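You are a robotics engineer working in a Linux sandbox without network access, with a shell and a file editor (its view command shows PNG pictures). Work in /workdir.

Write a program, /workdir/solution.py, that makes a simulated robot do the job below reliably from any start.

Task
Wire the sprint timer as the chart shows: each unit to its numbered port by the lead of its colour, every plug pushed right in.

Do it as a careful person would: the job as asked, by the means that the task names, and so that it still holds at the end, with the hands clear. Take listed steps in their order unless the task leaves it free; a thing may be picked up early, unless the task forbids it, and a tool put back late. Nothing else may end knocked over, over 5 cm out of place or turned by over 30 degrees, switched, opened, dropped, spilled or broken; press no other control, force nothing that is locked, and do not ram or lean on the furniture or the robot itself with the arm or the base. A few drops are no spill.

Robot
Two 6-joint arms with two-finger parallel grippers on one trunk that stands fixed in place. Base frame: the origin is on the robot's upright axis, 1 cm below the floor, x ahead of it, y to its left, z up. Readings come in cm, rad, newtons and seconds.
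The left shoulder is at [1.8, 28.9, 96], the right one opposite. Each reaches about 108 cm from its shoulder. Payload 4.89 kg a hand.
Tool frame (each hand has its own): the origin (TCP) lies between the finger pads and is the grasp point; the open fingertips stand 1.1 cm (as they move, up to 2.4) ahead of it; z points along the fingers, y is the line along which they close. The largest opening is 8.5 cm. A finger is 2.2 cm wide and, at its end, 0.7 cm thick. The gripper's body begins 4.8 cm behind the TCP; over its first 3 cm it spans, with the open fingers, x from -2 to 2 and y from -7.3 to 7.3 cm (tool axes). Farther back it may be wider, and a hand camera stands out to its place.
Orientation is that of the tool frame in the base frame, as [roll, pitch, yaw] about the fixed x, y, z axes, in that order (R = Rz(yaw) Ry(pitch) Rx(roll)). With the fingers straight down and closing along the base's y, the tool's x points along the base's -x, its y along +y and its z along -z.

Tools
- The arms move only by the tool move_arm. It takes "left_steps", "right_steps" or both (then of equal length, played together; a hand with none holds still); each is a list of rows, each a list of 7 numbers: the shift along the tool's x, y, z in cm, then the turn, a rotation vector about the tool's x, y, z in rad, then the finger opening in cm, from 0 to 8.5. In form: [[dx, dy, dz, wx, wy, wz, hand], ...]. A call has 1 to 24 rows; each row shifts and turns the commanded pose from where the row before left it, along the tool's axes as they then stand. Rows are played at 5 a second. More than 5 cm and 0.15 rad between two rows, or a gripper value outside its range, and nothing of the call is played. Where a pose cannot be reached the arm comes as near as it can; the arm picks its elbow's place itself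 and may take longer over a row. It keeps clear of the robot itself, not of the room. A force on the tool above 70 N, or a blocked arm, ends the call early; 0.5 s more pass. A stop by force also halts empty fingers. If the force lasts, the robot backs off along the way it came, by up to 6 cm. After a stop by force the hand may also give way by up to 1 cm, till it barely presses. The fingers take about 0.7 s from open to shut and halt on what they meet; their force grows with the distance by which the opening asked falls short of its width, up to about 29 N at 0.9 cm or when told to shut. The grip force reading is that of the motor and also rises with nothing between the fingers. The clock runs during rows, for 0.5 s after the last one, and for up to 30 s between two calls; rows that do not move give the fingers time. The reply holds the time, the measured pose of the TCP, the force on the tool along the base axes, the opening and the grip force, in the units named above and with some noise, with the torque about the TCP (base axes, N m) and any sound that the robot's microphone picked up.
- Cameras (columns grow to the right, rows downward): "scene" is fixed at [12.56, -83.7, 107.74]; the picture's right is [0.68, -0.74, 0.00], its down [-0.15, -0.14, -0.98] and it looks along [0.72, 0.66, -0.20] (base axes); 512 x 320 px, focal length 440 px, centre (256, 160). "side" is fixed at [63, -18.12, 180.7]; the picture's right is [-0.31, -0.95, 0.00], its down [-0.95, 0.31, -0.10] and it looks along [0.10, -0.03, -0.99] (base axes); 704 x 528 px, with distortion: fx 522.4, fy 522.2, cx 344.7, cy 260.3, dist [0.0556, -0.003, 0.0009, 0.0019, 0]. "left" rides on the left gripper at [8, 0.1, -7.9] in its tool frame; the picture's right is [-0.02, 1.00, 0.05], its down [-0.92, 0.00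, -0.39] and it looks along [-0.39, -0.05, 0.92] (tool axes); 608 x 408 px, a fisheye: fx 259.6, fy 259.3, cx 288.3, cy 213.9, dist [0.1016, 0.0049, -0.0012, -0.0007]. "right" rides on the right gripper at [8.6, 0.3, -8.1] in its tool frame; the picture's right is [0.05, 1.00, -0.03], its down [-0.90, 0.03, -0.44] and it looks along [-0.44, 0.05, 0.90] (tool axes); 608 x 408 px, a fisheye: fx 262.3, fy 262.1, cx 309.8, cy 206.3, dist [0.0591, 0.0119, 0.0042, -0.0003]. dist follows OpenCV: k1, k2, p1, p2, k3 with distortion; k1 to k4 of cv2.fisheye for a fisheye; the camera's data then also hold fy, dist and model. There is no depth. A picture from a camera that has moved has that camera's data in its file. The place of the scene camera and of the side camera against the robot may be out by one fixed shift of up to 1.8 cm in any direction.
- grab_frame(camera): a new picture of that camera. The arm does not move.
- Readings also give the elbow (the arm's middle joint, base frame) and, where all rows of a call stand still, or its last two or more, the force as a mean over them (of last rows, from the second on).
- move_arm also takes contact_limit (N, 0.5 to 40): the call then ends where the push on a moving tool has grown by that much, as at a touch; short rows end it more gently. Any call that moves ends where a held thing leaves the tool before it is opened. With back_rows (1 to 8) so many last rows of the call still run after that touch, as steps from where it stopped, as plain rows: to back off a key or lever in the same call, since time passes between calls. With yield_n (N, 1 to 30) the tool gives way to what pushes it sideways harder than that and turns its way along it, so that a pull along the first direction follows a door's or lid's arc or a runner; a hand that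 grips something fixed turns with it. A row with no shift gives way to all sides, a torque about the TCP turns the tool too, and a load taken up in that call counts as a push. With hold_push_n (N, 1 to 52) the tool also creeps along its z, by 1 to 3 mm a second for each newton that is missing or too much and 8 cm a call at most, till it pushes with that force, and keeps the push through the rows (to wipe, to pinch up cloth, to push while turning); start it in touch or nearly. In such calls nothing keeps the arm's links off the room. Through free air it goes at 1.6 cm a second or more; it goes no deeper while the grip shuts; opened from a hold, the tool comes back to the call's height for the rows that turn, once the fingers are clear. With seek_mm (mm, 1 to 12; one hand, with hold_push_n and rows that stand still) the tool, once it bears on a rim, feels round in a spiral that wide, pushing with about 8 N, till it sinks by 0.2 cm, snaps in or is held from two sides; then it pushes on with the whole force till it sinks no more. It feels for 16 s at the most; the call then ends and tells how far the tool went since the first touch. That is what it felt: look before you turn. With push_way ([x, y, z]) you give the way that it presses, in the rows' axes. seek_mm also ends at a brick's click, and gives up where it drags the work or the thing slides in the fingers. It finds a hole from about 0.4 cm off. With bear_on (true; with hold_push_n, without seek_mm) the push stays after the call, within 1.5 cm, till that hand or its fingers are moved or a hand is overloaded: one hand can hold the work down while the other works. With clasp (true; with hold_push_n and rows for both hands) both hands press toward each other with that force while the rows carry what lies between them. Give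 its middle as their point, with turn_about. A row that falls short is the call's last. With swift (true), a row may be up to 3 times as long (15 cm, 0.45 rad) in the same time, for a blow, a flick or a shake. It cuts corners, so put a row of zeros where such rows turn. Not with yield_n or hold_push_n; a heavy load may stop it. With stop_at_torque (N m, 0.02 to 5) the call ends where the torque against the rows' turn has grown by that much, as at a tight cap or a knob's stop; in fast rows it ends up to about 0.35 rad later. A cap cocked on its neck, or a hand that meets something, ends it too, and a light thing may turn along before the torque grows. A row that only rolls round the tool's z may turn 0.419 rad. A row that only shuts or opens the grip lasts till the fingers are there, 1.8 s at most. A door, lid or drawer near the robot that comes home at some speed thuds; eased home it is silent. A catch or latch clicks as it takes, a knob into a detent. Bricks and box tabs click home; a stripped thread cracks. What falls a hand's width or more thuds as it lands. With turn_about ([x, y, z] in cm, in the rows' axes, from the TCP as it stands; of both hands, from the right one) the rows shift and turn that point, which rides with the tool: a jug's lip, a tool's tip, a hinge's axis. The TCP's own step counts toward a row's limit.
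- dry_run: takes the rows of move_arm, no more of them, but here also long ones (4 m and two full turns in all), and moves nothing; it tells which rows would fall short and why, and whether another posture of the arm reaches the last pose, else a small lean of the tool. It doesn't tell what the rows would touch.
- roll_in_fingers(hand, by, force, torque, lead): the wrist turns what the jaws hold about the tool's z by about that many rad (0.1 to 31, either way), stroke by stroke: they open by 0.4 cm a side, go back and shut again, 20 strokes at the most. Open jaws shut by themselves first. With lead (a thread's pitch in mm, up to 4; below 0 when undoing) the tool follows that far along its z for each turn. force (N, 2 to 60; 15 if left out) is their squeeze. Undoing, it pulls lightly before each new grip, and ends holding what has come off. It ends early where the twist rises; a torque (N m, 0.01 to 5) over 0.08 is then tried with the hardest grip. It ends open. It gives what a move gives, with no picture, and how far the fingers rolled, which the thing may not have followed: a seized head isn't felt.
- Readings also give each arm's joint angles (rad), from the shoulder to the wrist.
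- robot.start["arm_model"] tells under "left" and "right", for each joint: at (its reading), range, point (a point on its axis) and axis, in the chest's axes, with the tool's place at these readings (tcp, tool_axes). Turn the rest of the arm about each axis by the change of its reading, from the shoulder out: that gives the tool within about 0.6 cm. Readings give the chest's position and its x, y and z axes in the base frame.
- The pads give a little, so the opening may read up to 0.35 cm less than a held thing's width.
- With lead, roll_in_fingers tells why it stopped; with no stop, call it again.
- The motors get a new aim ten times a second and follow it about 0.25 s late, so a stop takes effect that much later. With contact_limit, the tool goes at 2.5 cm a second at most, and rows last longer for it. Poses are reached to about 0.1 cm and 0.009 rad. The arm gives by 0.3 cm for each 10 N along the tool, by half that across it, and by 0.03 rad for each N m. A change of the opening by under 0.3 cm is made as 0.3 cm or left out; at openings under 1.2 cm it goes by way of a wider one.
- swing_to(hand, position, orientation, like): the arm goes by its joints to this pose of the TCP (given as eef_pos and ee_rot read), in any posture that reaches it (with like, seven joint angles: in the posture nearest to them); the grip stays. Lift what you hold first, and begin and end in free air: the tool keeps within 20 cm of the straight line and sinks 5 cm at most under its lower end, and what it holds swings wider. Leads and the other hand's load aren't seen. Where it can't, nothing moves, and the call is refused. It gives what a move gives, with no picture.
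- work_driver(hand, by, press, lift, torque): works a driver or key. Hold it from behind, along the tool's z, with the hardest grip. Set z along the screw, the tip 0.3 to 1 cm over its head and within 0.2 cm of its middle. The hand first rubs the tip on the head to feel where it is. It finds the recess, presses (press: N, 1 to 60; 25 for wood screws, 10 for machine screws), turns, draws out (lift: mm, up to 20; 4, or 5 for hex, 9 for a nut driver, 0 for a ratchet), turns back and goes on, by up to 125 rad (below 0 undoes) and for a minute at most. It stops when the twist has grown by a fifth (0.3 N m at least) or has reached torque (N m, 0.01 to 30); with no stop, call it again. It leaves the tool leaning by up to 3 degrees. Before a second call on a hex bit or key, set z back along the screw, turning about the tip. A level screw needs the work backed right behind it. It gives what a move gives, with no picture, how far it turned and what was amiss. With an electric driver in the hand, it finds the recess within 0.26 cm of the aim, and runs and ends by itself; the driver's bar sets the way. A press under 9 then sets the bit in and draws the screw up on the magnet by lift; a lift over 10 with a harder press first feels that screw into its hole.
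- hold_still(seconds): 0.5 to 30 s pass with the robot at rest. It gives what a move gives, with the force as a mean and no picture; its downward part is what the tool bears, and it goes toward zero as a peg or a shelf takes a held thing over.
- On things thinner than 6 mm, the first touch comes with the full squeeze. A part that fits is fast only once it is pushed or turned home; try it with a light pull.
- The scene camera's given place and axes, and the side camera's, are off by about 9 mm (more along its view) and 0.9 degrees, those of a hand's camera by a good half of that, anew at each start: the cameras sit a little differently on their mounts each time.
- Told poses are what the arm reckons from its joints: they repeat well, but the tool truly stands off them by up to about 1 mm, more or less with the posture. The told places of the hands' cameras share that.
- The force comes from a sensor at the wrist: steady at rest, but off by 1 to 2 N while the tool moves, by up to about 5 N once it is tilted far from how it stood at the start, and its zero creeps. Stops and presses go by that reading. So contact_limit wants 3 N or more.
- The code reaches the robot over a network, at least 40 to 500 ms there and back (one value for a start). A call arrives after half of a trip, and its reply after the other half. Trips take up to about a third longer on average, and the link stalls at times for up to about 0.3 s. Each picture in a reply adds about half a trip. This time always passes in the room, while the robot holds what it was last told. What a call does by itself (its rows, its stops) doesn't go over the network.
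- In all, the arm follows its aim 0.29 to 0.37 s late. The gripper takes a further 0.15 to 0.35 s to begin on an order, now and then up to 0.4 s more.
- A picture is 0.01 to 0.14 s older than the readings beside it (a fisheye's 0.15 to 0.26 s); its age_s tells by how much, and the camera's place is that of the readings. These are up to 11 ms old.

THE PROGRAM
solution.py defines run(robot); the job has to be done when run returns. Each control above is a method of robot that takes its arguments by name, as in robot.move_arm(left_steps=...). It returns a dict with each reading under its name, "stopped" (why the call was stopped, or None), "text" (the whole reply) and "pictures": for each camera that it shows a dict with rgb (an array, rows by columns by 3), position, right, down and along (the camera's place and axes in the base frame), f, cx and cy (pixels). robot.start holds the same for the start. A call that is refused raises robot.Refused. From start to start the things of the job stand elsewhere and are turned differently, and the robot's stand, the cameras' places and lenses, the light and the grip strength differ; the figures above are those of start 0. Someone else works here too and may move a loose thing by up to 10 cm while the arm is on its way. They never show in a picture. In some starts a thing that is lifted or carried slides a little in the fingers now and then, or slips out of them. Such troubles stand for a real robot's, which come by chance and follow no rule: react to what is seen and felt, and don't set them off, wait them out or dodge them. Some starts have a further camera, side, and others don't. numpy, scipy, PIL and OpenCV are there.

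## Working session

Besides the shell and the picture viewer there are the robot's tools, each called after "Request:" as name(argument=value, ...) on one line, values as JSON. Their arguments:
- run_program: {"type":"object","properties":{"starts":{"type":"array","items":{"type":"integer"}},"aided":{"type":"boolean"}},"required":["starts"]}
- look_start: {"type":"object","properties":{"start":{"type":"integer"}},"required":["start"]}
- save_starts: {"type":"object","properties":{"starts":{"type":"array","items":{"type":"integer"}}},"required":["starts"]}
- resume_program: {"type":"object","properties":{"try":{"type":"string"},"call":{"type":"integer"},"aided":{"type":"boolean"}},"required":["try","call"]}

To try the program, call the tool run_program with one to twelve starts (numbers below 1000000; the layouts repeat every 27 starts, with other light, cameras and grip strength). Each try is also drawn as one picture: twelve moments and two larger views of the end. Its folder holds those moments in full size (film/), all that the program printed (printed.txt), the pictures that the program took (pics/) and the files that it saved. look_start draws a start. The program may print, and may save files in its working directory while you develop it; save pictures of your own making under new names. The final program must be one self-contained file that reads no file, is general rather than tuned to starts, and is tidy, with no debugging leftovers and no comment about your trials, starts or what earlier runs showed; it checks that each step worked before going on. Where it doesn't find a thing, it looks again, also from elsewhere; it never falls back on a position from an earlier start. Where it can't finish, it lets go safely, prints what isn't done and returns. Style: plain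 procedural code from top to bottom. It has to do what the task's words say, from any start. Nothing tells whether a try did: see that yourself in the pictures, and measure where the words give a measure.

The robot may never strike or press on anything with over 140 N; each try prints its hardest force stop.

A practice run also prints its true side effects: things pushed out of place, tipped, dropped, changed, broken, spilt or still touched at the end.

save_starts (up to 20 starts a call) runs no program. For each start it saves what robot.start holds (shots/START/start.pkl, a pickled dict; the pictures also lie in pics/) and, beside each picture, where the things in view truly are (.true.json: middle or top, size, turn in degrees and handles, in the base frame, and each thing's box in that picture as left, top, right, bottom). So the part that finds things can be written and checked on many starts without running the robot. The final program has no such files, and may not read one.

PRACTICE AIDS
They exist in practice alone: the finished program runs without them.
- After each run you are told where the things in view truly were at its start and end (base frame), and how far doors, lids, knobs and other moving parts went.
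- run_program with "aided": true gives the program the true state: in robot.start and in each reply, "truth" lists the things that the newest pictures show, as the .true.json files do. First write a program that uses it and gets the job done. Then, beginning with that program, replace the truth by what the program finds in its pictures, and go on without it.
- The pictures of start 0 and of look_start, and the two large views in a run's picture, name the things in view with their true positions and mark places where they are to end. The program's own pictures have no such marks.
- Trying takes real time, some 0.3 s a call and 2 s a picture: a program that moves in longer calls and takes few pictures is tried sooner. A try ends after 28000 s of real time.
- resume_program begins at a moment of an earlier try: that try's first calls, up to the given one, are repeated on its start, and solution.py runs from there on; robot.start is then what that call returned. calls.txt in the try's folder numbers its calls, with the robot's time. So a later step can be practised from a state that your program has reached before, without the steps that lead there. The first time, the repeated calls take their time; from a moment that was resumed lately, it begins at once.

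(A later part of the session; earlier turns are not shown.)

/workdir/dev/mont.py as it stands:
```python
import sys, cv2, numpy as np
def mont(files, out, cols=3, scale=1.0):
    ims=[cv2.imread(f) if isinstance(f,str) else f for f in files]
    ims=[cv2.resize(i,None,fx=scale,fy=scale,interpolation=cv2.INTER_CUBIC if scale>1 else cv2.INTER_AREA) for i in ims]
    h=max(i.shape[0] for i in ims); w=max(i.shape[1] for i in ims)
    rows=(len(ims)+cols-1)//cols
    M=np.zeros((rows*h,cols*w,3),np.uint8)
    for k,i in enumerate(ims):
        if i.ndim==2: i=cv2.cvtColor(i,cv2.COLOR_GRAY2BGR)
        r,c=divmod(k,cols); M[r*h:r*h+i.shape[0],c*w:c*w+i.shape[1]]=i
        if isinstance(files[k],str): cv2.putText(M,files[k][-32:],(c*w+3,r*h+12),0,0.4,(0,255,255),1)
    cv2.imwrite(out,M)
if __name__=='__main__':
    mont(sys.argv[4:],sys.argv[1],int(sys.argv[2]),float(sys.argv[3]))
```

```bash
cd /workdir && cat src/30_survey.py dev/debug.py dev/off.py; ls runs | tail -30; ls dev
```

```text
# ---------------------------------------------------------------- finding the bench

def coloured_pixels(view):
    rgb = cv2.GaussianBlur(view["rgb"], (0, 0), 0.7)
    ratio = np.log((rgb + 12.0) / (cv2.medianBlur(rgb, 31) + 12.0))
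    red = ratio[..., 0] - ratio[..., 1:].mean(2)
    green = 0.866 * (ratio[..., 1] - ratio[..., 2])
    rows, columns = np.nonzero((np.hypot(red, green) > 0.4) & (np.ptp(rgb, axis=2) > 20))
    return np.stack([columns, rows], 1), np.degrees(np.arctan2(green, red))[rows, columns]


def find_leads(views):
    """The rough middle of the leads: where two views of their colours fall together."""
    seen = [coloured_pixels(view) for view in views]
    lowest = min(view["pose"][2, 3] for view in views)
    bins = (np.arange(20.0, 121), np.arange(-90.0, 91), [-180, -60, 12, 35, 80, 180])
    best, middle = 0.15, None
    for height in np.arange(lowest - 65, lowest - 20, 0.5):
        maps = []
        for view, (pixels, hues) in zip(views, seen):
            counts = np.histogramdd(np.c_[on_plane(view, pixels, height * Z, Z)[:, :2], hues], bins)[0]
            maps.append(ndimage.gaussian_filter((counts > 0).astype(float), (0.8, 0.8, 0)))
        both = (maps[0] * maps[1]).sum(2)
        score = both.sum() / np.sqrt((maps[0] ** 2).sum() * (maps[1] ** 2).sum() + 1.0)
        if score > best and both.max() > 0.05:
            spans = [np.percentile(edges[cells], [5, 95]) for edges, cells in zip(bins, np.nonzero(both > 0.05))]
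            best, middle = score, np.r_[np.mean(spans, 1), height]
    return middle


def ring_scores(picture, cell):
    """How much each place of a rectified picture looks like a socket's ring."""
    half = int(round(1.15 / cell))
    radius = np.hypot(*np.mgrid[-half:half + 1, -half:half + 1]) * cell
    ring = np.clip((radius - RING_RADII[0]) / 0.2 + 0.5, 0, 1) * np.clip((RING_RADII[1] - radius) / 0.2 + 0.5, 0, 1)
    score = cv2.matchTemplate(picture, ring.astype(np.float32), cv2.TM_CCOEFF_NORMED)
    inside = cv2.erode(picture, np.ones((2 * half - 1,) * 2, np.uint8)) > 0
    return np.pad(score, half) * inside


def rings_on_plane(view, centre, along, length, height, cell, least):
    """The rings in an upright rectangle, each as a point in it and a score."""
    corner = centre - along * length / 2 + Z * height / 2
    points = grid(corner, along * cell, -Z * cell, int(length / cell) + 1, int(height / cell) + 1)
    found = peaks(ring_scores(sample(view, "grey", points), cell), least, int(1.5 / cell))
    return [(corner + (along * column - Z * row) * cell, score) for column, row, score in found]


def find_row(views):
    """A point of the row of sockets and the heading into them, from two views; None if it isn't seen."""
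    spots = []
    for view in views:
        found = []
        for heading, distance in itertools.product(np.array([-20, 0, 20]) * DEG, (6, 12, 19, 27)):
            found += rings_on_plane(view, flat(heading) * distance + SOCKET_HEIGHT * Z,
                                    flat(heading - np.pi / 2), 120, 24, 0.15, 0.55)
        pixels = np.zeros((0, 2))
        for point, _ in sorted(found, key=lambda ring: -ring[1]):
            pixel = project(view, point)
            if not (np.linalg.norm(pixels - pixel, axis=1) < 6).any():
                pixels = np.vstack([pixels, pixel])
        if len(pixels) < 5:
            return None
        spots.append(pixels[:20])
    best, row = 3.5, None
    for heading, distance in itertools.product(np.arange(-40, 40.1) * DEG, np.arange(0, 35, 0.5)):
        ahead = flat(heading)
        one, other = (on_plane(view, pixels, ahead * distance, ahead) for view, pixels in zip(views, spots))
        agreement = np.exp(-((one[:, None] - other) ** 2).sum(2).min(1) / 5)
        level = np.exp(-(one[:, None, 2] - one[:, 2]) ** 2 / 2) * agreement
        weights = level[level.sum(1).argmax()]
        if weights.sum() > best:
            best, row = weights.sum(), (weights @ one / weights.sum(), heading)
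    return row


def go_near(job, hand, position, heading, tilt):
    """Travel to a pose for looking, drawn back or pushed out till the arm reaches it."""
    for extra in (0, -4, 4, -8, 8, -12, -16):
        pose = hand_pose(position + extra * X, heading * DEG, tilt * DEG)
        if (extra <= 0 or position[2] > 20) and solve_arm(job, hand, pose) is not None:
            return travel(job, hand, pose)
    return False


def park(job, hand):
    if abs(job["aim"][hand][1, 3]) < PARKING[1] - 1 or job["aim"][hand][2, 3] < PARKING[2] - 1:
        go_near(job, hand, PARKING * [1, SIDE[hand], 1], 0, 0)


def find_bench(job):
    """Move the frame to the foot of the row of sockets; gives their places along it, or None."""
    middle = find_leads([make_view(job["robot"].start["pictures"][hand], hand) for hand in HANDS])
    for tilt in (15, 30):
        if middle is None:
            for hand in HANDS:
                move(job, hand, hand_pose(job["aim"][hand][:3, 3] + 4 * Z, 0, tilt * DEG))
            middle = find_leads([look(job, hand) for hand in HANDS])
    if middle is None:
        return None
    middle[1] = np.mean([middle[1]] + [job["aim"][hand][1, 3] for hand in HANDS])
    for hand in HANDS:
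        change_frame(job, hand, frame(np.eye(3), middle))
    for ahead, aside, height in ((-3, 16, 20), (4, 20, 20), (-10, 16, 18), (0, 26, 22)):
        for hand in HANDS:
            go_near(job, hand, np.array([ahead, aside * SIDE[hand], height]), 0, 40)
        views = [look(job, hand) for hand in HANDS]
        row = find_row(views)
        if row is None:
            continue
        point, along = row[0], flat(row[1] + np.pi / 2)
        places = np.sort([(ring - point) @ along for view in views
                          for ring, _ in rings_on_plane(view, point, along, 130, 5, 0.1, 0.55)])
        places = np.array([group.mean() for group in np.split(places, np.nonzero(np.diff(places) > 2.2)[0] + 1)])
        if len(places) == 2 * LEADS:
            origin = frame(Rotation.from_rotvec(row[1] * Z).as_matrix(),
                           point + along * places.mean() - SOCKET_HEIGHT * Z)
            for hand in HANDS:
                change_frame(job, hand, origin)
            return places - places.mean()
    return None


def ring_pixel(view, point, reach):
    """Where the picture shows the ring that is expected at a point, if it shows it well."""
    sight = point - view["pose"][:3, 3]
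    if unit(sight)[0] < 0.55 or np.linalg.norm(sight) > 42:
        return None
    found = rings_on_plane(view, point, -Y, 2.4 + 2 * reach, 2.4 + 2 * reach, 0.05, 0.72)
    return project(view, found[0][0]) if found else None


def calibrate(job, views, places):
    """Fit the cameras' mounts, the bench frame and the sockets to the rings seen. None if they don't fit."""

    def unpack(values):
        mounts, origins = {}, {}
        for hand, part in zip(HANDS, values[:12].reshape(2, 6)):
            mounts[hand] = frame(Rotation.from_rotvec(part[3:] * DEG).as_matrix(), part[:3])
            origins[hand] = frame(Rotation.from_rotvec(values[17] * DEG * Z).as_matrix(),
                                  values[15] * X + values[16] * Z + 0.02 * SIDE[hand] * values[12:15])
        for view in views:
            hand = view["hand"]
            view["pose"] = np.linalg.solve(origins[hand], job["to_bench"][hand] @ view["told"] @ mounts[hand])
        return mounts, origins, np.outer(values[18:], Y) + SOCKET_HEIGHT * Z

    def misses(values):
        sockets = unpack(values)[2]
        return np.concatenate([(project(view, sockets[indices]) - pixels).ravel()
                               for view, indices, pixels in seen] + [0.5 * values[:15], 0.1 * (values[18:] - places)])

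    values = np.r_[np.zeros(18), places]
    spacing = np.sort(np.abs(places - places[:, None]))[:, 1]
    for reaches in (0.38 * spacing, 0.38 * spacing, np.full(len(places), 0.5)):
        sockets, seen = unpack(values)[2], []
        for view in views:
            pixels = [ring_pixel(view, socket, reach) for socket, reach in zip(sockets, reaches)]
            indices = [index for index, pixel in enumerate(pixels) if pixel is not None]
            if indices:
                seen.append((view, indices, np.array([pixels[index] for index in indices])))
        fit = least_squares(misses, values, loss="soft_l1", f_scale=0.7)
        values = fit.x
    fewest = min(sum(view["hand"] == hand for view, _, _ in seen) for hand in HANDS)
    if fewest < 4 or len({index for _, indices, _ in seen for index in indices}) < len(places) or np.abs(fit.fun).mean() > 0.6:
        return None
    job["mount"], origins, sockets = unpack(values)
    for hand in HANDS:
        change_frame(job, hand, origins[hand])
    return sockets


def survey(job):
    """Look at the row from several sides with each hand. Gives the sockets and the views."""
    places = find_bench(job)
    if places is None:
        return None, []
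    views = []
    for aside in (0, 3):
        for hand in HANDS:
            park(job, OTHER[hand])
            for x, y, z, heading, tilt in SURVEY_POSES:
                go_near(job, hand, np.array([x, (y + aside) * SIDE[hand], z]), heading * SIDE[hand], tilt)
                views.append(look(job, hand))
        sockets = calibrate(job, views, places)
        if sockets is not None:
            return sockets, views
    return None, views

import pickle, builtins, sys, time
DBG = {"n": 0}
LOG = open("log.txt", "w", buffering=1)
def log(*a): builtins.print(*a, file=LOG)
np.set_printoptions(precision=3, suppress=True, linewidth=200)
def spy(after=None, before=None):
    def put(name):
        f = globals()[name]
        def g(*a, **k):
            if before: before(*a, **k)
            r = f(*a, **k)
            if after: after(r, *a, **k)
            return r
        globals()[name] = g
    return put
_look = look
def look(job, hand):
    rb = job["robot"]
    class Spy:
        def __getattr__(self, k): return getattr(rb, k)
        def grab_frame(self, **kw):
            r = rb.grab_frame(**kw); DBG["truth"] = r.get("truth"); return r
    job["robot"] = Spy()
    try: v = _look(job, hand)
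    finally: job["robot"] = rb
    v["to_bench"] = job["to_bench"][hand].copy(); v["truth"] = DBG["truth"]
    v["by"] = sys._getframe(1).f_code.co_name
    DBG["n"] += 1; v["id"] = DBG["n"]; v["clock"] = job["reply"]["clock"]
    d = {k: x for k, x in v.items() if k in ("f","fy","cx","cy","dist","hand","told","pose","tool","opening","id","clock","to_bench","truth","by")}
    d["job"] = {k: x for k, x in job.items() if k not in ("robot", "reply")}
    d["png"] = cv2.imencode(".png", v["rgb"])[1]
    pickle.dump(d, open(f"v{DBG['n']:03d}.pkl", "wb"))
    log("   look", v["id"], hand, v["by"], v["clock"])
    return v
def brief(job, hand):
    r = job["reply"]; m = measured(job, hand)
    ex = [l for l in r['text'].split('\n') if not l.startswith(('left_', 'right_', 'chest', 'clock', 'stopped')) and 'allow a turn' not in l]
    return f"t={r['clock']} p={np.round(m[:3,3],2).tolist()} a={np.round(hand_angles(m)/DEG,1).tolist()} F={np.round(force(job,hand),1).tolist()} w={r[hand+'_grip_width']} g={r[hand+'_grip_force']} {(r['stopped'] or '')[25:130]} {ex or ''}"
spy(lambda ok, job, hand, *goals, **kw: log("   mv", hand[0], "ok" if ok else "NO", sys._getframe(2).f_code.co_name, kw.get("contact_limit", ""), f"miss={miss(job,hand,goals[-1]):.2f}", brief(job, hand)))("move")
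def pl(p): return f"{p['colour']}({p['place'][0]:.0f},{p['place'][1]:.0f},{p['heading']/DEG:.0f})s{p.get('score',0):.2f}"
def plan_text(plan): return plan and f"{pl(plan['thing'])}>{plan['index']} {plan['hand'][0]} {'FIRM' if plan['firm'] else 'shift'} c{plan['cost']:.0f} o{plan['offset']} {plan['angles']} d{plan['draw']:.0f}".replace(", ", ",")
def after_plan(plan, job, table, thing, hands, index=None):
    if len(hands) == 1 and index is not None: log("PLAN", plan_text(plan) or pl(thing) + " none")
spy(after_plan)("plan_grip")
spy(lambda plan, job, table, colour, pair: log("CHOICE", plan_text(plan) or colour + " none", "|", " ".join(pl(p) for p in table["plugs"])))("choose_plug")
spy(lambda plan, *a: plan and log("CHOICE", plan_text(plan), "|\nEARLY"))("clear_way")
spy(lambda plan, *a: log("CORD", plan_text(plan)))("best_cord_grip")
spy(lambda pose, *a: log("LAY", f"({pose[0,3]:.0f},{pose[1,3]:.0f},{hand_angles(pose)[0]/DEG:.0f})"))("free_place")
spy(lambda w, *a: log("TAKE", f"w{w:.2f}"))("take")
spy(lambda r, job, views, *a: log("FIT" if len(views) > 1 else "GAP", f"{r[0][0,3]:.2f},{r[0][2,3]:.2f},{np.arcsin(r[0][2,0])/DEG:.0f},s{r[1]:.2f}"))("fit_barrel")
spy(before=lambda job, plan, held: job.update(held=(plan["thing"]["colour"], held, plan["index"])))("see_held")
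spy(before=lambda job, hand, index: job.update(checked=index))("socket_gap")
spy(lambda w, job, *a: (job.update(wiring=w), log("WIRING", w)))("read_chart")
spy(lambda r, job: log("END", r, job["setbacks"], job["reply"]["clock"], f"cpu {time.process_time():.0f}"))("wire_timer")
import glob,pickle,os,json,sys
sys.path.insert(0,'/workdir/dev')
from mont import mont
for f in sorted(glob.glob('/workdir/src/*.py')): exec(compile(open(f).read(),f,'exec'))
np.set_printoptions(precision=3, suppress=True, linewidth=200)
def loadv(f):
    v=pickle.load(open(f,'rb')); v['rgb']=cv2.imdecode(v.pop('png'),1); v['grey']=v['rgb'].mean(2,dtype=np.float32); v['clear']=clear_part(v,v['tool'],v['opening']); return v
def loadviews(d): return [loadv(f) for f in sorted(glob.glob(d+'/v*.pkl'))]
def bgr(x): return np.ascontiguousarray(x[:,:,::-1])

def load008(s):
    d=f'/workdir/runs/008_start{s}'; vs=loadviews(d); cal=pickle.load(open(d+'/cal.pkl','rb'))
    for v in vs:
        v['clear']=clear_part(v,v['tool'],v['opening'])
        if v['id'] in cal['poses']: v['pose']=cal['poses'][v['id']]
    return vs,[v for v in vs if v['id'] in cal['poses']],cal['sockets']
004_start2
005_start0
005_start16
005_start2
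005_start20
006_start2
007_start2
008_start0
008_start16
008_start20
008_start22
008_start23
008_start4
008_start9
009_start16
009_start2
009_start23
009_start9
010_start0
010_start1
010_start2
010_start20
010_start22
010_start4
011_start27
011_start3
011_start31
011_start49
011_start5
011_start6
cam.py
debug.py
e1.py
e2.py
e3.py
e4.py
e5.py
e6.py
ed.py
fixcal.py
ih.py
lg.py
lib0.py
mont.py
off.py
ov.py
stats_.py
sv.py
t1.py
t10.py
t2.py
t3.py
t4.py
t5.py
t6.py
t7.py
t8.py
t9.py
t_ba.py
t_grip.py
t_rough.py
```

```bash
cd /workdir && cat src/40_chart.py src/50_plugs.py
```

```text
# ---------------------------------------------------------------- reading the chart

def find_bars(picture):
    """The left and right ends of the chart's coloured lines, from the top down."""
    paper = cv2.medianBlur(cv2.dilate(picture, np.ones((15, 15), np.uint8)), 61)
    labels, count = ndimage.label((np.hypot(*tint(picture, paper)) > 0.11) & (paper.min(2) > 30))
    bars = []
    for label in range(1, count + 1):
        spots = np.argwhere(labels == label)[:, ::-1]
        if len(spots) > 100:
            spread, axes = np.linalg.eigh(np.cov(spots.T))
            half = axes[:, 1] * np.sign(axes[0, 1]) * np.sqrt(3 * spread[1])
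            if half[0] > max(20, 2 * abs(half[1])) and spread[1] > 20 * spread[0]:
                bars.append([spots.mean(0) - half, spots.mean(0) + half])
    bars = np.array(sorted(bars, key=lambda bar: bar[0][1])).reshape(-1, 2, 2)
    alike = [np.abs(bars - bar)[:, :, 0].max(1) < 0.3 * (bar[1, 0] - bar[0, 0]) for bar in bars]
    return bars[max(alike, key=np.sum)] if alike else bars


def flat_chart(view):
    """The chart's rows seen squarely, each ROW high, with the lines in the middle third; or None."""
    picture = sample(view, "rgb", grid(np.array([22.0, 35.0, 36.0]), -0.1 * Y, -0.1 * Z, 700, 380))
    bars = find_bars(picture)
    if len(bars) not in (LEADS - 1, LEADS):
        return None
    best, chart = 0.25, None
    for rows in itertools.combinations(range(LEADS), len(bars)):
        ends = np.array([(side * BAR, (row + 0.5) * ROW) for row in rows for side in (1.25, 2.25)])
        warp = cv2.findHomography(bars.reshape(-1, 2), ends)[0]
        if warp is None or np.abs(cv2.perspectiveTransform(bars, warp).reshape(-1, 2) - ends).max() > 0.2 * ROW:
            continue
        strips = cv2.warpPerspective(picture, warp, (int(3.5 * BAR), LEADS * ROW)).reshape(LEADS, ROW, -1, 3)
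        paper = np.median(strips[:, :, int(1.4 * BAR):int(2.1 * BAR)])
        boxes = np.percentile(strips[:, :, int(2.35 * BAR):int(2.9 * BAR)], 45, axis=(1, 2, 3))
        if 1 - boxes.max() / paper > best:
            best, chart = 1 - boxes.max() / paper, strips
    return chart


def socket_label(views, socket, width, top):
    """The writing over a socket, cut out of the view that shows it best."""
    points = grid(socket + [0.15, width / 2, top], -0.04 * Y, -0.04 * Z, int(width / 0.04), int((top - 1.45) / 0.04))
    sights = [points.mean((0, 1)) - view["pose"][:3, 3] for view in views]
    detail = [sight[0] / (sight @ sight) * sample(view, "clear", points).mean() ** 20
              for view, sight in zip(views, sights)]
    return sample(views[int(np.argmax(detail))], "grey", points)


def likeness(strips, labels, widths, heights):
    """How well each label is found in each strip of the chart, at the size that suits best."""
    scores = np.zeros((len(strips), len(labels)))
    for (column, label), size in itertools.product(enumerate(labels), itertools.product(widths, heights)):
        pattern = cv2.GaussianBlur(cv2.resize(label, size, interpolation=cv2.INTER_AREA), (0, 0), 0.8)
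        found = [cv2.matchTemplate(strip, pattern, cv2.TM_CCOEFF_NORMED).max() for strip in strips]
        scores[:, column] = np.maximum(scores[:, column], found)
    return scores


def pair_off(scores):
    """The best column for each row, no column twice, and by how much that beats any other choice."""
    rows, columns = linear_sum_assignment(scores, maximize=True)
    others = []
    for barred in zip(rows, columns):
        rest_scores = scores.copy()
        rest_scores[barred] = -9
        others.append(rest_scores[linear_sum_assignment(rest_scores, maximize=True)].sum())
    return columns, scores[rows, columns].sum() - max(others)


def line_colours(chart):
    """How well each colour's name suits the line in each row of the chart."""
    lines = np.median(chart[:, :, int(1.4 * BAR):int(2.1 * BAR)], axis=2)
    red, green = tint(lines, np.median(lines, axis=1, keepdims=True))
    red, green = (part[:, ROW // 2 - 3:ROW // 2 + 4].mean(1) for part in (red, green))
    vivid = np.clip(np.hypot(red, green) / 0.15, 0, 1)
    return np.array([1 - vivid if hue is None else vivid * np.cos(np.arctan2(green, red) - hue * DEG)
                     for hue in HUES.values()]).T


def read_chart(job, views, sockets):
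    """For each colour the two sockets that its lead joins; None if the chart can't be read."""
    order = np.argsort(np.abs(sockets[:, 1]))
    ports, units = order[:LEADS], order[LEADS:]
    names = [socket_label(views, sockets[index], 7.2, 3.0) for index in units]
    numbers = [socket_label(views, sockets[index], 1.8, 4.05) for index in ports]
    evidence = []
    for (x, y, z, heading, tilt), hand in itertools.product(CHART_POSES, HANDS[::-1]):
        park(job, OTHER[hand])
        go_near(job, hand, np.array([x, y * SIDE[hand], z]), heading * SIDE[hand], tilt)
        chart = flat_chart(look(job, hand))
        if chart is None:
            continue
        grey = chart.mean(3, dtype=np.float32)
        evidence.append([line_colours(chart),
                         likeness(grey[:, :, :int(1.3 * BAR)], names, range(122, 144, 3), (27, 30, 33)),
                         likeness(grey[:, :, int(2.7 * BAR):3 * BAR], numbers, (13, 15, 17), (19, 21, 23))])
        choices, margins = zip(*(pair_off(scores) for scores in np.mean(evidence, 0)))
        if len(evidence) > 1 and min(margins) > 0.2 / len(evidence) ** 2:
            return {list(HUES)[colour]: [int(units[name]), int(ports[number])] for colour, name, number in zip(*choices)}
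    return None


# ---------------------------------------------------------------- finding the plugs

def table_colour(view):
    points = grid(np.array([-3.0, 55.0, 0.0]), -Y, -X, 110, 26)
    seen = sample(view, "clear", points) > 0.9
    return np.median(sample(view, "rgb", points)[seen] if seen.sum() > 20 else view["rgb"].reshape(-1, 3), axis=0)


def from_above(view, points):
    """Maps of a level grid of points: hue, its strength, whiteness, bare table and the detail seen."""
    seen = (sample(view, "clear", points) > 0.9) & (points[..., 0] < -0.2)
    picture, neutral = sample(view, "rgb", points), table_colour(view)
    picture = picture[tuple(ndimage.distance_transform_edt(~seen, return_indices=True)[1])]
    ground = cv2.medianBlur(picture, 61)
    grey = (ground / neutral).mean(2, keepdims=True) * neutral
    colour, ground_colour = np.array(tint(picture, grey)), np.array(tint(ground, grey))
    strength = np.minimum(np.hypot(*colour), np.hypot(*(colour - ground_colour)))
    table = cv2.morphologyEx(np.uint8(np.hypot(*ground_colour) < 0.12), cv2.MORPH_OPEN, np.ones((41, 81), np.uint8)) > 0
    light = cv2.GaussianBlur(np.float32((picture / neutral).min(2)), (0, 0), 0.7) + 0.01
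    beside = cv2.morphologyEx(light, cv2.MORPH_OPEN, cv2.getStructuringElement(cv2.MORPH_ELLIPSE, (23, 23)))
    white = np.minimum(light / (grey[..., 0] / neutral[0] + 0.01) - 0.97, light / beside - 1.08)
    sight = points - view["pose"][:3, 3]
    return {"hue": np.arctan2(colour[1], colour[0]), "strength": strength * seen, "table": seen & table,
            "white": np.maximum(white, 0) * (seen & table & (strength < 0.15)),
            "detail": seen * -sight[..., 2] / np.linalg.norm(sight, axis=2) ** 3}


def colour_strengths(top, shift):
    """For each colour a map of how strongly it shows, for a camera whose hues are shifted so."""
    named = [name for name in HUES if HUES[name] is not None]
    apart = np.abs([wrap(top["hue"] - shift - HUES[name] * DEG) for name in named])
    nearest = np.where(apart.min(0) < 30 * DEG, apart.argmin(0), -1)
    maps = {name: np.float32(top["strength"] * (nearest == index)) for index, name in enumerate(named)}
    return dict(maps, white=np.float32(top["white"]))


def make_palette(top):
    """How a camera shows the leads: the shift of its hues, and each colour's strength on a barrel."""
    vivid = top["hue"][top["strength"] > 0.3]
    shifts = np.arange(-14, 14.1, 0.5) * DEG
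    fits = [sum(np.sqrt(np.exp(-(wrap(vivid - hue * DEG - shift) / (6 * DEG)) ** 2).sum())
                for hue in HUES.values() if hue is not None) for shift in shifts]
    palette = {"shift": shifts[np.argmax(fits)]}
    for colour, strength in colour_strengths(top, palette["shift"]).items():
        palette[colour] = max(0.2, cv2.medianBlur(cv2.erode(strength, np.ones((5, 5), np.uint8)), 5).max())
    palette["white"] *= 0.6
    return palette


def colour_layers(top, palette):
    """For each colour a map of how surely its lead covers each place."""
    return {colour: np.clip(2 * strength / palette[colour] - 0.4, 0, 1)
            for colour, strength in colour_strengths(top, palette["shift"]).items()}


@functools.cache
def plug_pattern(degrees):
    """Weights that sum to one on a plug of this heading: a barrel, nothing round it, a cord behind."""
    points = grid(3.5 * (X + Y), -CELL * Y, -CELL * X, 71, 71)
    along, aside = points @ flat(degrees * DEG), np.abs(points @ flat((degrees + 90) * DEG))

    def strip(back, front, half):
        return np.clip(np.minimum(np.minimum(along - back, front - along), half - aside) / 0.15 + 0.5, 0, 1)

    barrel, cord = strip(-BARREL_END, BARREL_END, BARREL_RADIUS), strip(-3.3, -BARREL_END, CORD_RADIUS)
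    around = strip(-2.3, 2.2, 1.3) * (1 - barrel) * (1 - strip(-3.3, 0, 0.5))
    pin = strip(BARREL_END + 0.2, 3.3, 0.4)
    return np.float32(sum(weight * part / part.sum()
                          for weight, part in ((0.85, barrel), (0.15, cord), (-0.8, around), (-0.1, pin))))


def cord_behind(layer, corner, place, heading):
    """How surely the colour goes on behind a plug, farther than a pin would."""
    ways = np.array([flat(heading + turn) for turn in np.arange(-40, 41) * DEG])
    cells = (corner - place + np.arange(5.0, 8.0, 0.5)[:, None, None] * ways) / CELL
    return ndimage.map_coordinates(layer, [cells[..., 0], cells[..., 1]], order=1).max(1).mean()


def find_plugs(layer, corner):
    """The plugs in a colour's map, best first, each with its barrel's middle and its heading."""
    padded, plugs = np.pad(layer, 50), []
    for column, row, _ in peaks(cv2.GaussianBlur(layer, (0, 0), 5), 0.4, 15)[:8]:
        column, row = int(column), int(row)
        patch = padded[row:row + 101, column:column + 101]
        scores = {degrees: cv2.matchTemplate(patch, plug_pattern(degrees), cv2.TM_CCORR) for degrees in range(0, 360, 3)}
        best = max(scores, key=lambda degrees: scores[degrees].max())
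        for degrees in (best, (best + 180) % 360):
            for across, down, score in peaks(scores[degrees], 0.4, 9)[:1]:
                place = corner - CELL * ((row + down - 15) * X + (column + across - 15) * Y)
                score += 0.15 * cord_behind(layer, corner, place, degrees * DEG)
                plugs.append({"place": place, "heading": wrap(degrees * DEG), "score": float(score)})
    plugs.sort(key=lambda plug: -plug["score"])
    return [plug for index, plug in enumerate(plugs) if plug["score"] > 0.55
            and all(np.linalg.norm(plug["place"] - better["place"]) > 1.3 for better in plugs[:index])]


def scan(job, views, corner, columns, rows):
    """What the views show of a part of the table: the leads' maps and the plugs that lie there."""
    points = grid(corner, -CELL * Y, -CELL * X, columns, rows)
    tops = [from_above(view, points) for view in views]
    for view, top in zip(views, tops):
        if view["hand"] not in job["palette"]:
            job["palette"][view["hand"]] = make_palette(top)
    best = np.argmax([top["detail"] for top in tops], axis=0)
    each = [colour_layers(top, job["palette"][view["hand"]]) for view, top in zip(views, tops)]
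    layers = {colour: np.choose(best, [layer[colour] for layer in each]) for colour in HUES}
    plugs = [dict(plug, colour=colour) for colour in HUES for plug in find_plugs(layers[colour], corner)]
    for (index, colour), view in itertools.product(job["plugged"].items(), views):
        shown = on_plane(view, project(view, job["sockets"][index] - (BARREL_END + 0.5) * X), corner, Z)
        plugs = [plug for plug in plugs if plug["colour"] != colour or np.linalg.norm(plug["place"] - shown) > 2.5]
    return {"points": points, "layers": layers, "plugs": plugs, "views": views,
            "table": np.choose(best, [top["table"] for top in tops])}


def overview(job, variant=0):
    """Scan the whole table with both hands' cameras."""
    x, y, z, tilt = OVERVIEW_POSES[variant % len(OVERVIEW_POSES)]
    for hand in sorted(HANDS, key=lambda hand: job["aim"][hand][2, 3]):
        job["opening"][hand] = WIDE_OPEN
        go_near(job, hand, np.array([x, y * SIDE[hand], z]), 0, tilt)
    return scan(job, [look(job, hand) for hand in HANDS], np.array([0.0, 62.0, BARREL_RADIUS]), 1240, 400)


def close_look(job, hand, plug):
    """Scan the table round a plug from straight above it; None if the hand can't get there."""
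    park(job, OTHER[hand])
    for turn, tilt in itertools.product((0, 20, -20, 60, -60, 120, -120), (0, 15)):
        heading = plug["heading"] + turn * DEG
        pose = hand_pose(np.r_[plug["place"][:2], TRAVEL_HEIGHT] + 6 * flat(heading), heading, tilt * DEG)
        if solve_arm(job, hand, pose) is not None and travel(job, hand, pose):
            return scan(job, [look(job, hand)], plug["place"] + 12 * (X + Y), 240, 240)
    return None


def follow_cord(table, colour, start, heading, length, width):
    """Trace a cord from near a place, a cm at a time. Gives the spots where it shows, each with its distance."""
    layer, corner = cv2.GaussianBlur(table["layers"][colour], (0, 0), 1.5), table["points"][0, 0]
    paths = (start + np.outer(np.arange(-width, width, 0.2), flat(heading + np.pi / 2)))[:, None]
    headings, gains = np.full(len(paths), heading), np.zeros((len(paths), 1))
    for _ in range(length):
        parents, turns = (each.ravel() for each in np.meshgrid(np.arange(len(paths)), np.linspace(-0.7, 0.7, 9)))
        headings = headings[parents] + turns
        ends = paths[parents, -1] + np.outer(np.cos(headings), X) + np.outer(np.sin(headings), Y)
        shown = np.tanh(2.5 * ndimage.map_coordinates(layer, (corner - ends).T[:2] / CELL, order=1))
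        fresh = np.linalg.norm(paths[parents] - ends[:, None], axis=2).min(1) > 0.7
        gains = np.c_[gains[parents], shown * fresh - turns ** 2 - 0.3]
        order = np.argsort(-gains.sum(1))
        distinct = np.unique(np.round(np.c_[ends, 2 * headings][order] / 0.4), axis=0, return_index=True)[1]
        keep = order[np.sort(distinct)[:400]]
        paths, headings, gains = np.hstack([paths[parents], ends[:, None]])[keep], headings[keep], gains[keep]
    ways = np.gradient(paths[0], axis=0)
    return [{"place": paths[0, step], "heading": np.arctan2(way[1], way[0]), "colour": colour, "distance": step}
            for step in range(np.argmax(np.cumsum(gains[0]))) for way in (ways[step], -ways[step])
            if gains[0, step] > 0.1 and paths[0, step, 0] > TABLE_EDGE + 2]


def barrel_outline(radius):
    """Points on the outline of a barrel of this radius, as it is seen from behind and above."""
    return np.array([(along, radius * np.sin(angle), radius * np.cos(angle))
                     for along, angles in ((BEVEL, np.arange(5, 70, 8)), (-BEVEL, np.arange(85, 145, 7)))
                     for angle in np.r_[angles, -angles] * DEG])


def colour_shade(job, view, colour):
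    """How strongly each pixel shows a lead's colour."""
    rgb, neutral = cv2.GaussianBlur(np.float32(view["rgb"]), (0, 0), 0.6), table_colour(view)
    if HUES[colour] is None:
        return np.float32(np.maximum((rgb / neutral).min(2) - 0.3, 0))
    red, green = tint(rgb, neutral)
    palette = job["palette"][view["hand"]]
    off = wrap(np.arctan2(green, red) - HUES[colour] * DEG - palette["shift"])
    return np.float32(np.hypot(red, green) * (np.abs(off) < 0.6) / palette[colour])


def fit_barrel(job, views, poses, colour, middle, spans):
    """How a barrel is slid, raised and pitched from its pose in each view, and how well they bear that out."""
    for view in views:
        view["shade"] = colour_shade(job, view, colour)
    for scale in (1.0, 0.2):
        trials = middle + scale * np.array(spans) * list(itertools.product(np.linspace(-1, 1, 25), repeat=3))
        turns = Rotation.from_rotvec(np.outer(-trials[:, 2], Y)).as_matrix()
        shifts = np.outer(trials[:, 0], X) + np.outer(trials[:, 1], Z)
        outlines = [barrel_outline(BARREL_RADIUS + extra) @ turns.transpose(0, 2, 1) + shifts[:, None] for extra in (-0.07, 0.07)]
        inner, outer = (np.min([sample(view, "shade", apply(pose, outline)) for view, pose in zip(views, poses)], axis=0)
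                        for outline in outlines)
        support = np.tanh(4 * (inner - outer)).mean(1)
        best = np.argmax(support - 0.03 * np.log1p((trials / (0.1, 0.15, 0.07)) ** 2).sum(1))
        middle = trials[best]
    return frame(turns[best], shifts[best]), support[best]
```

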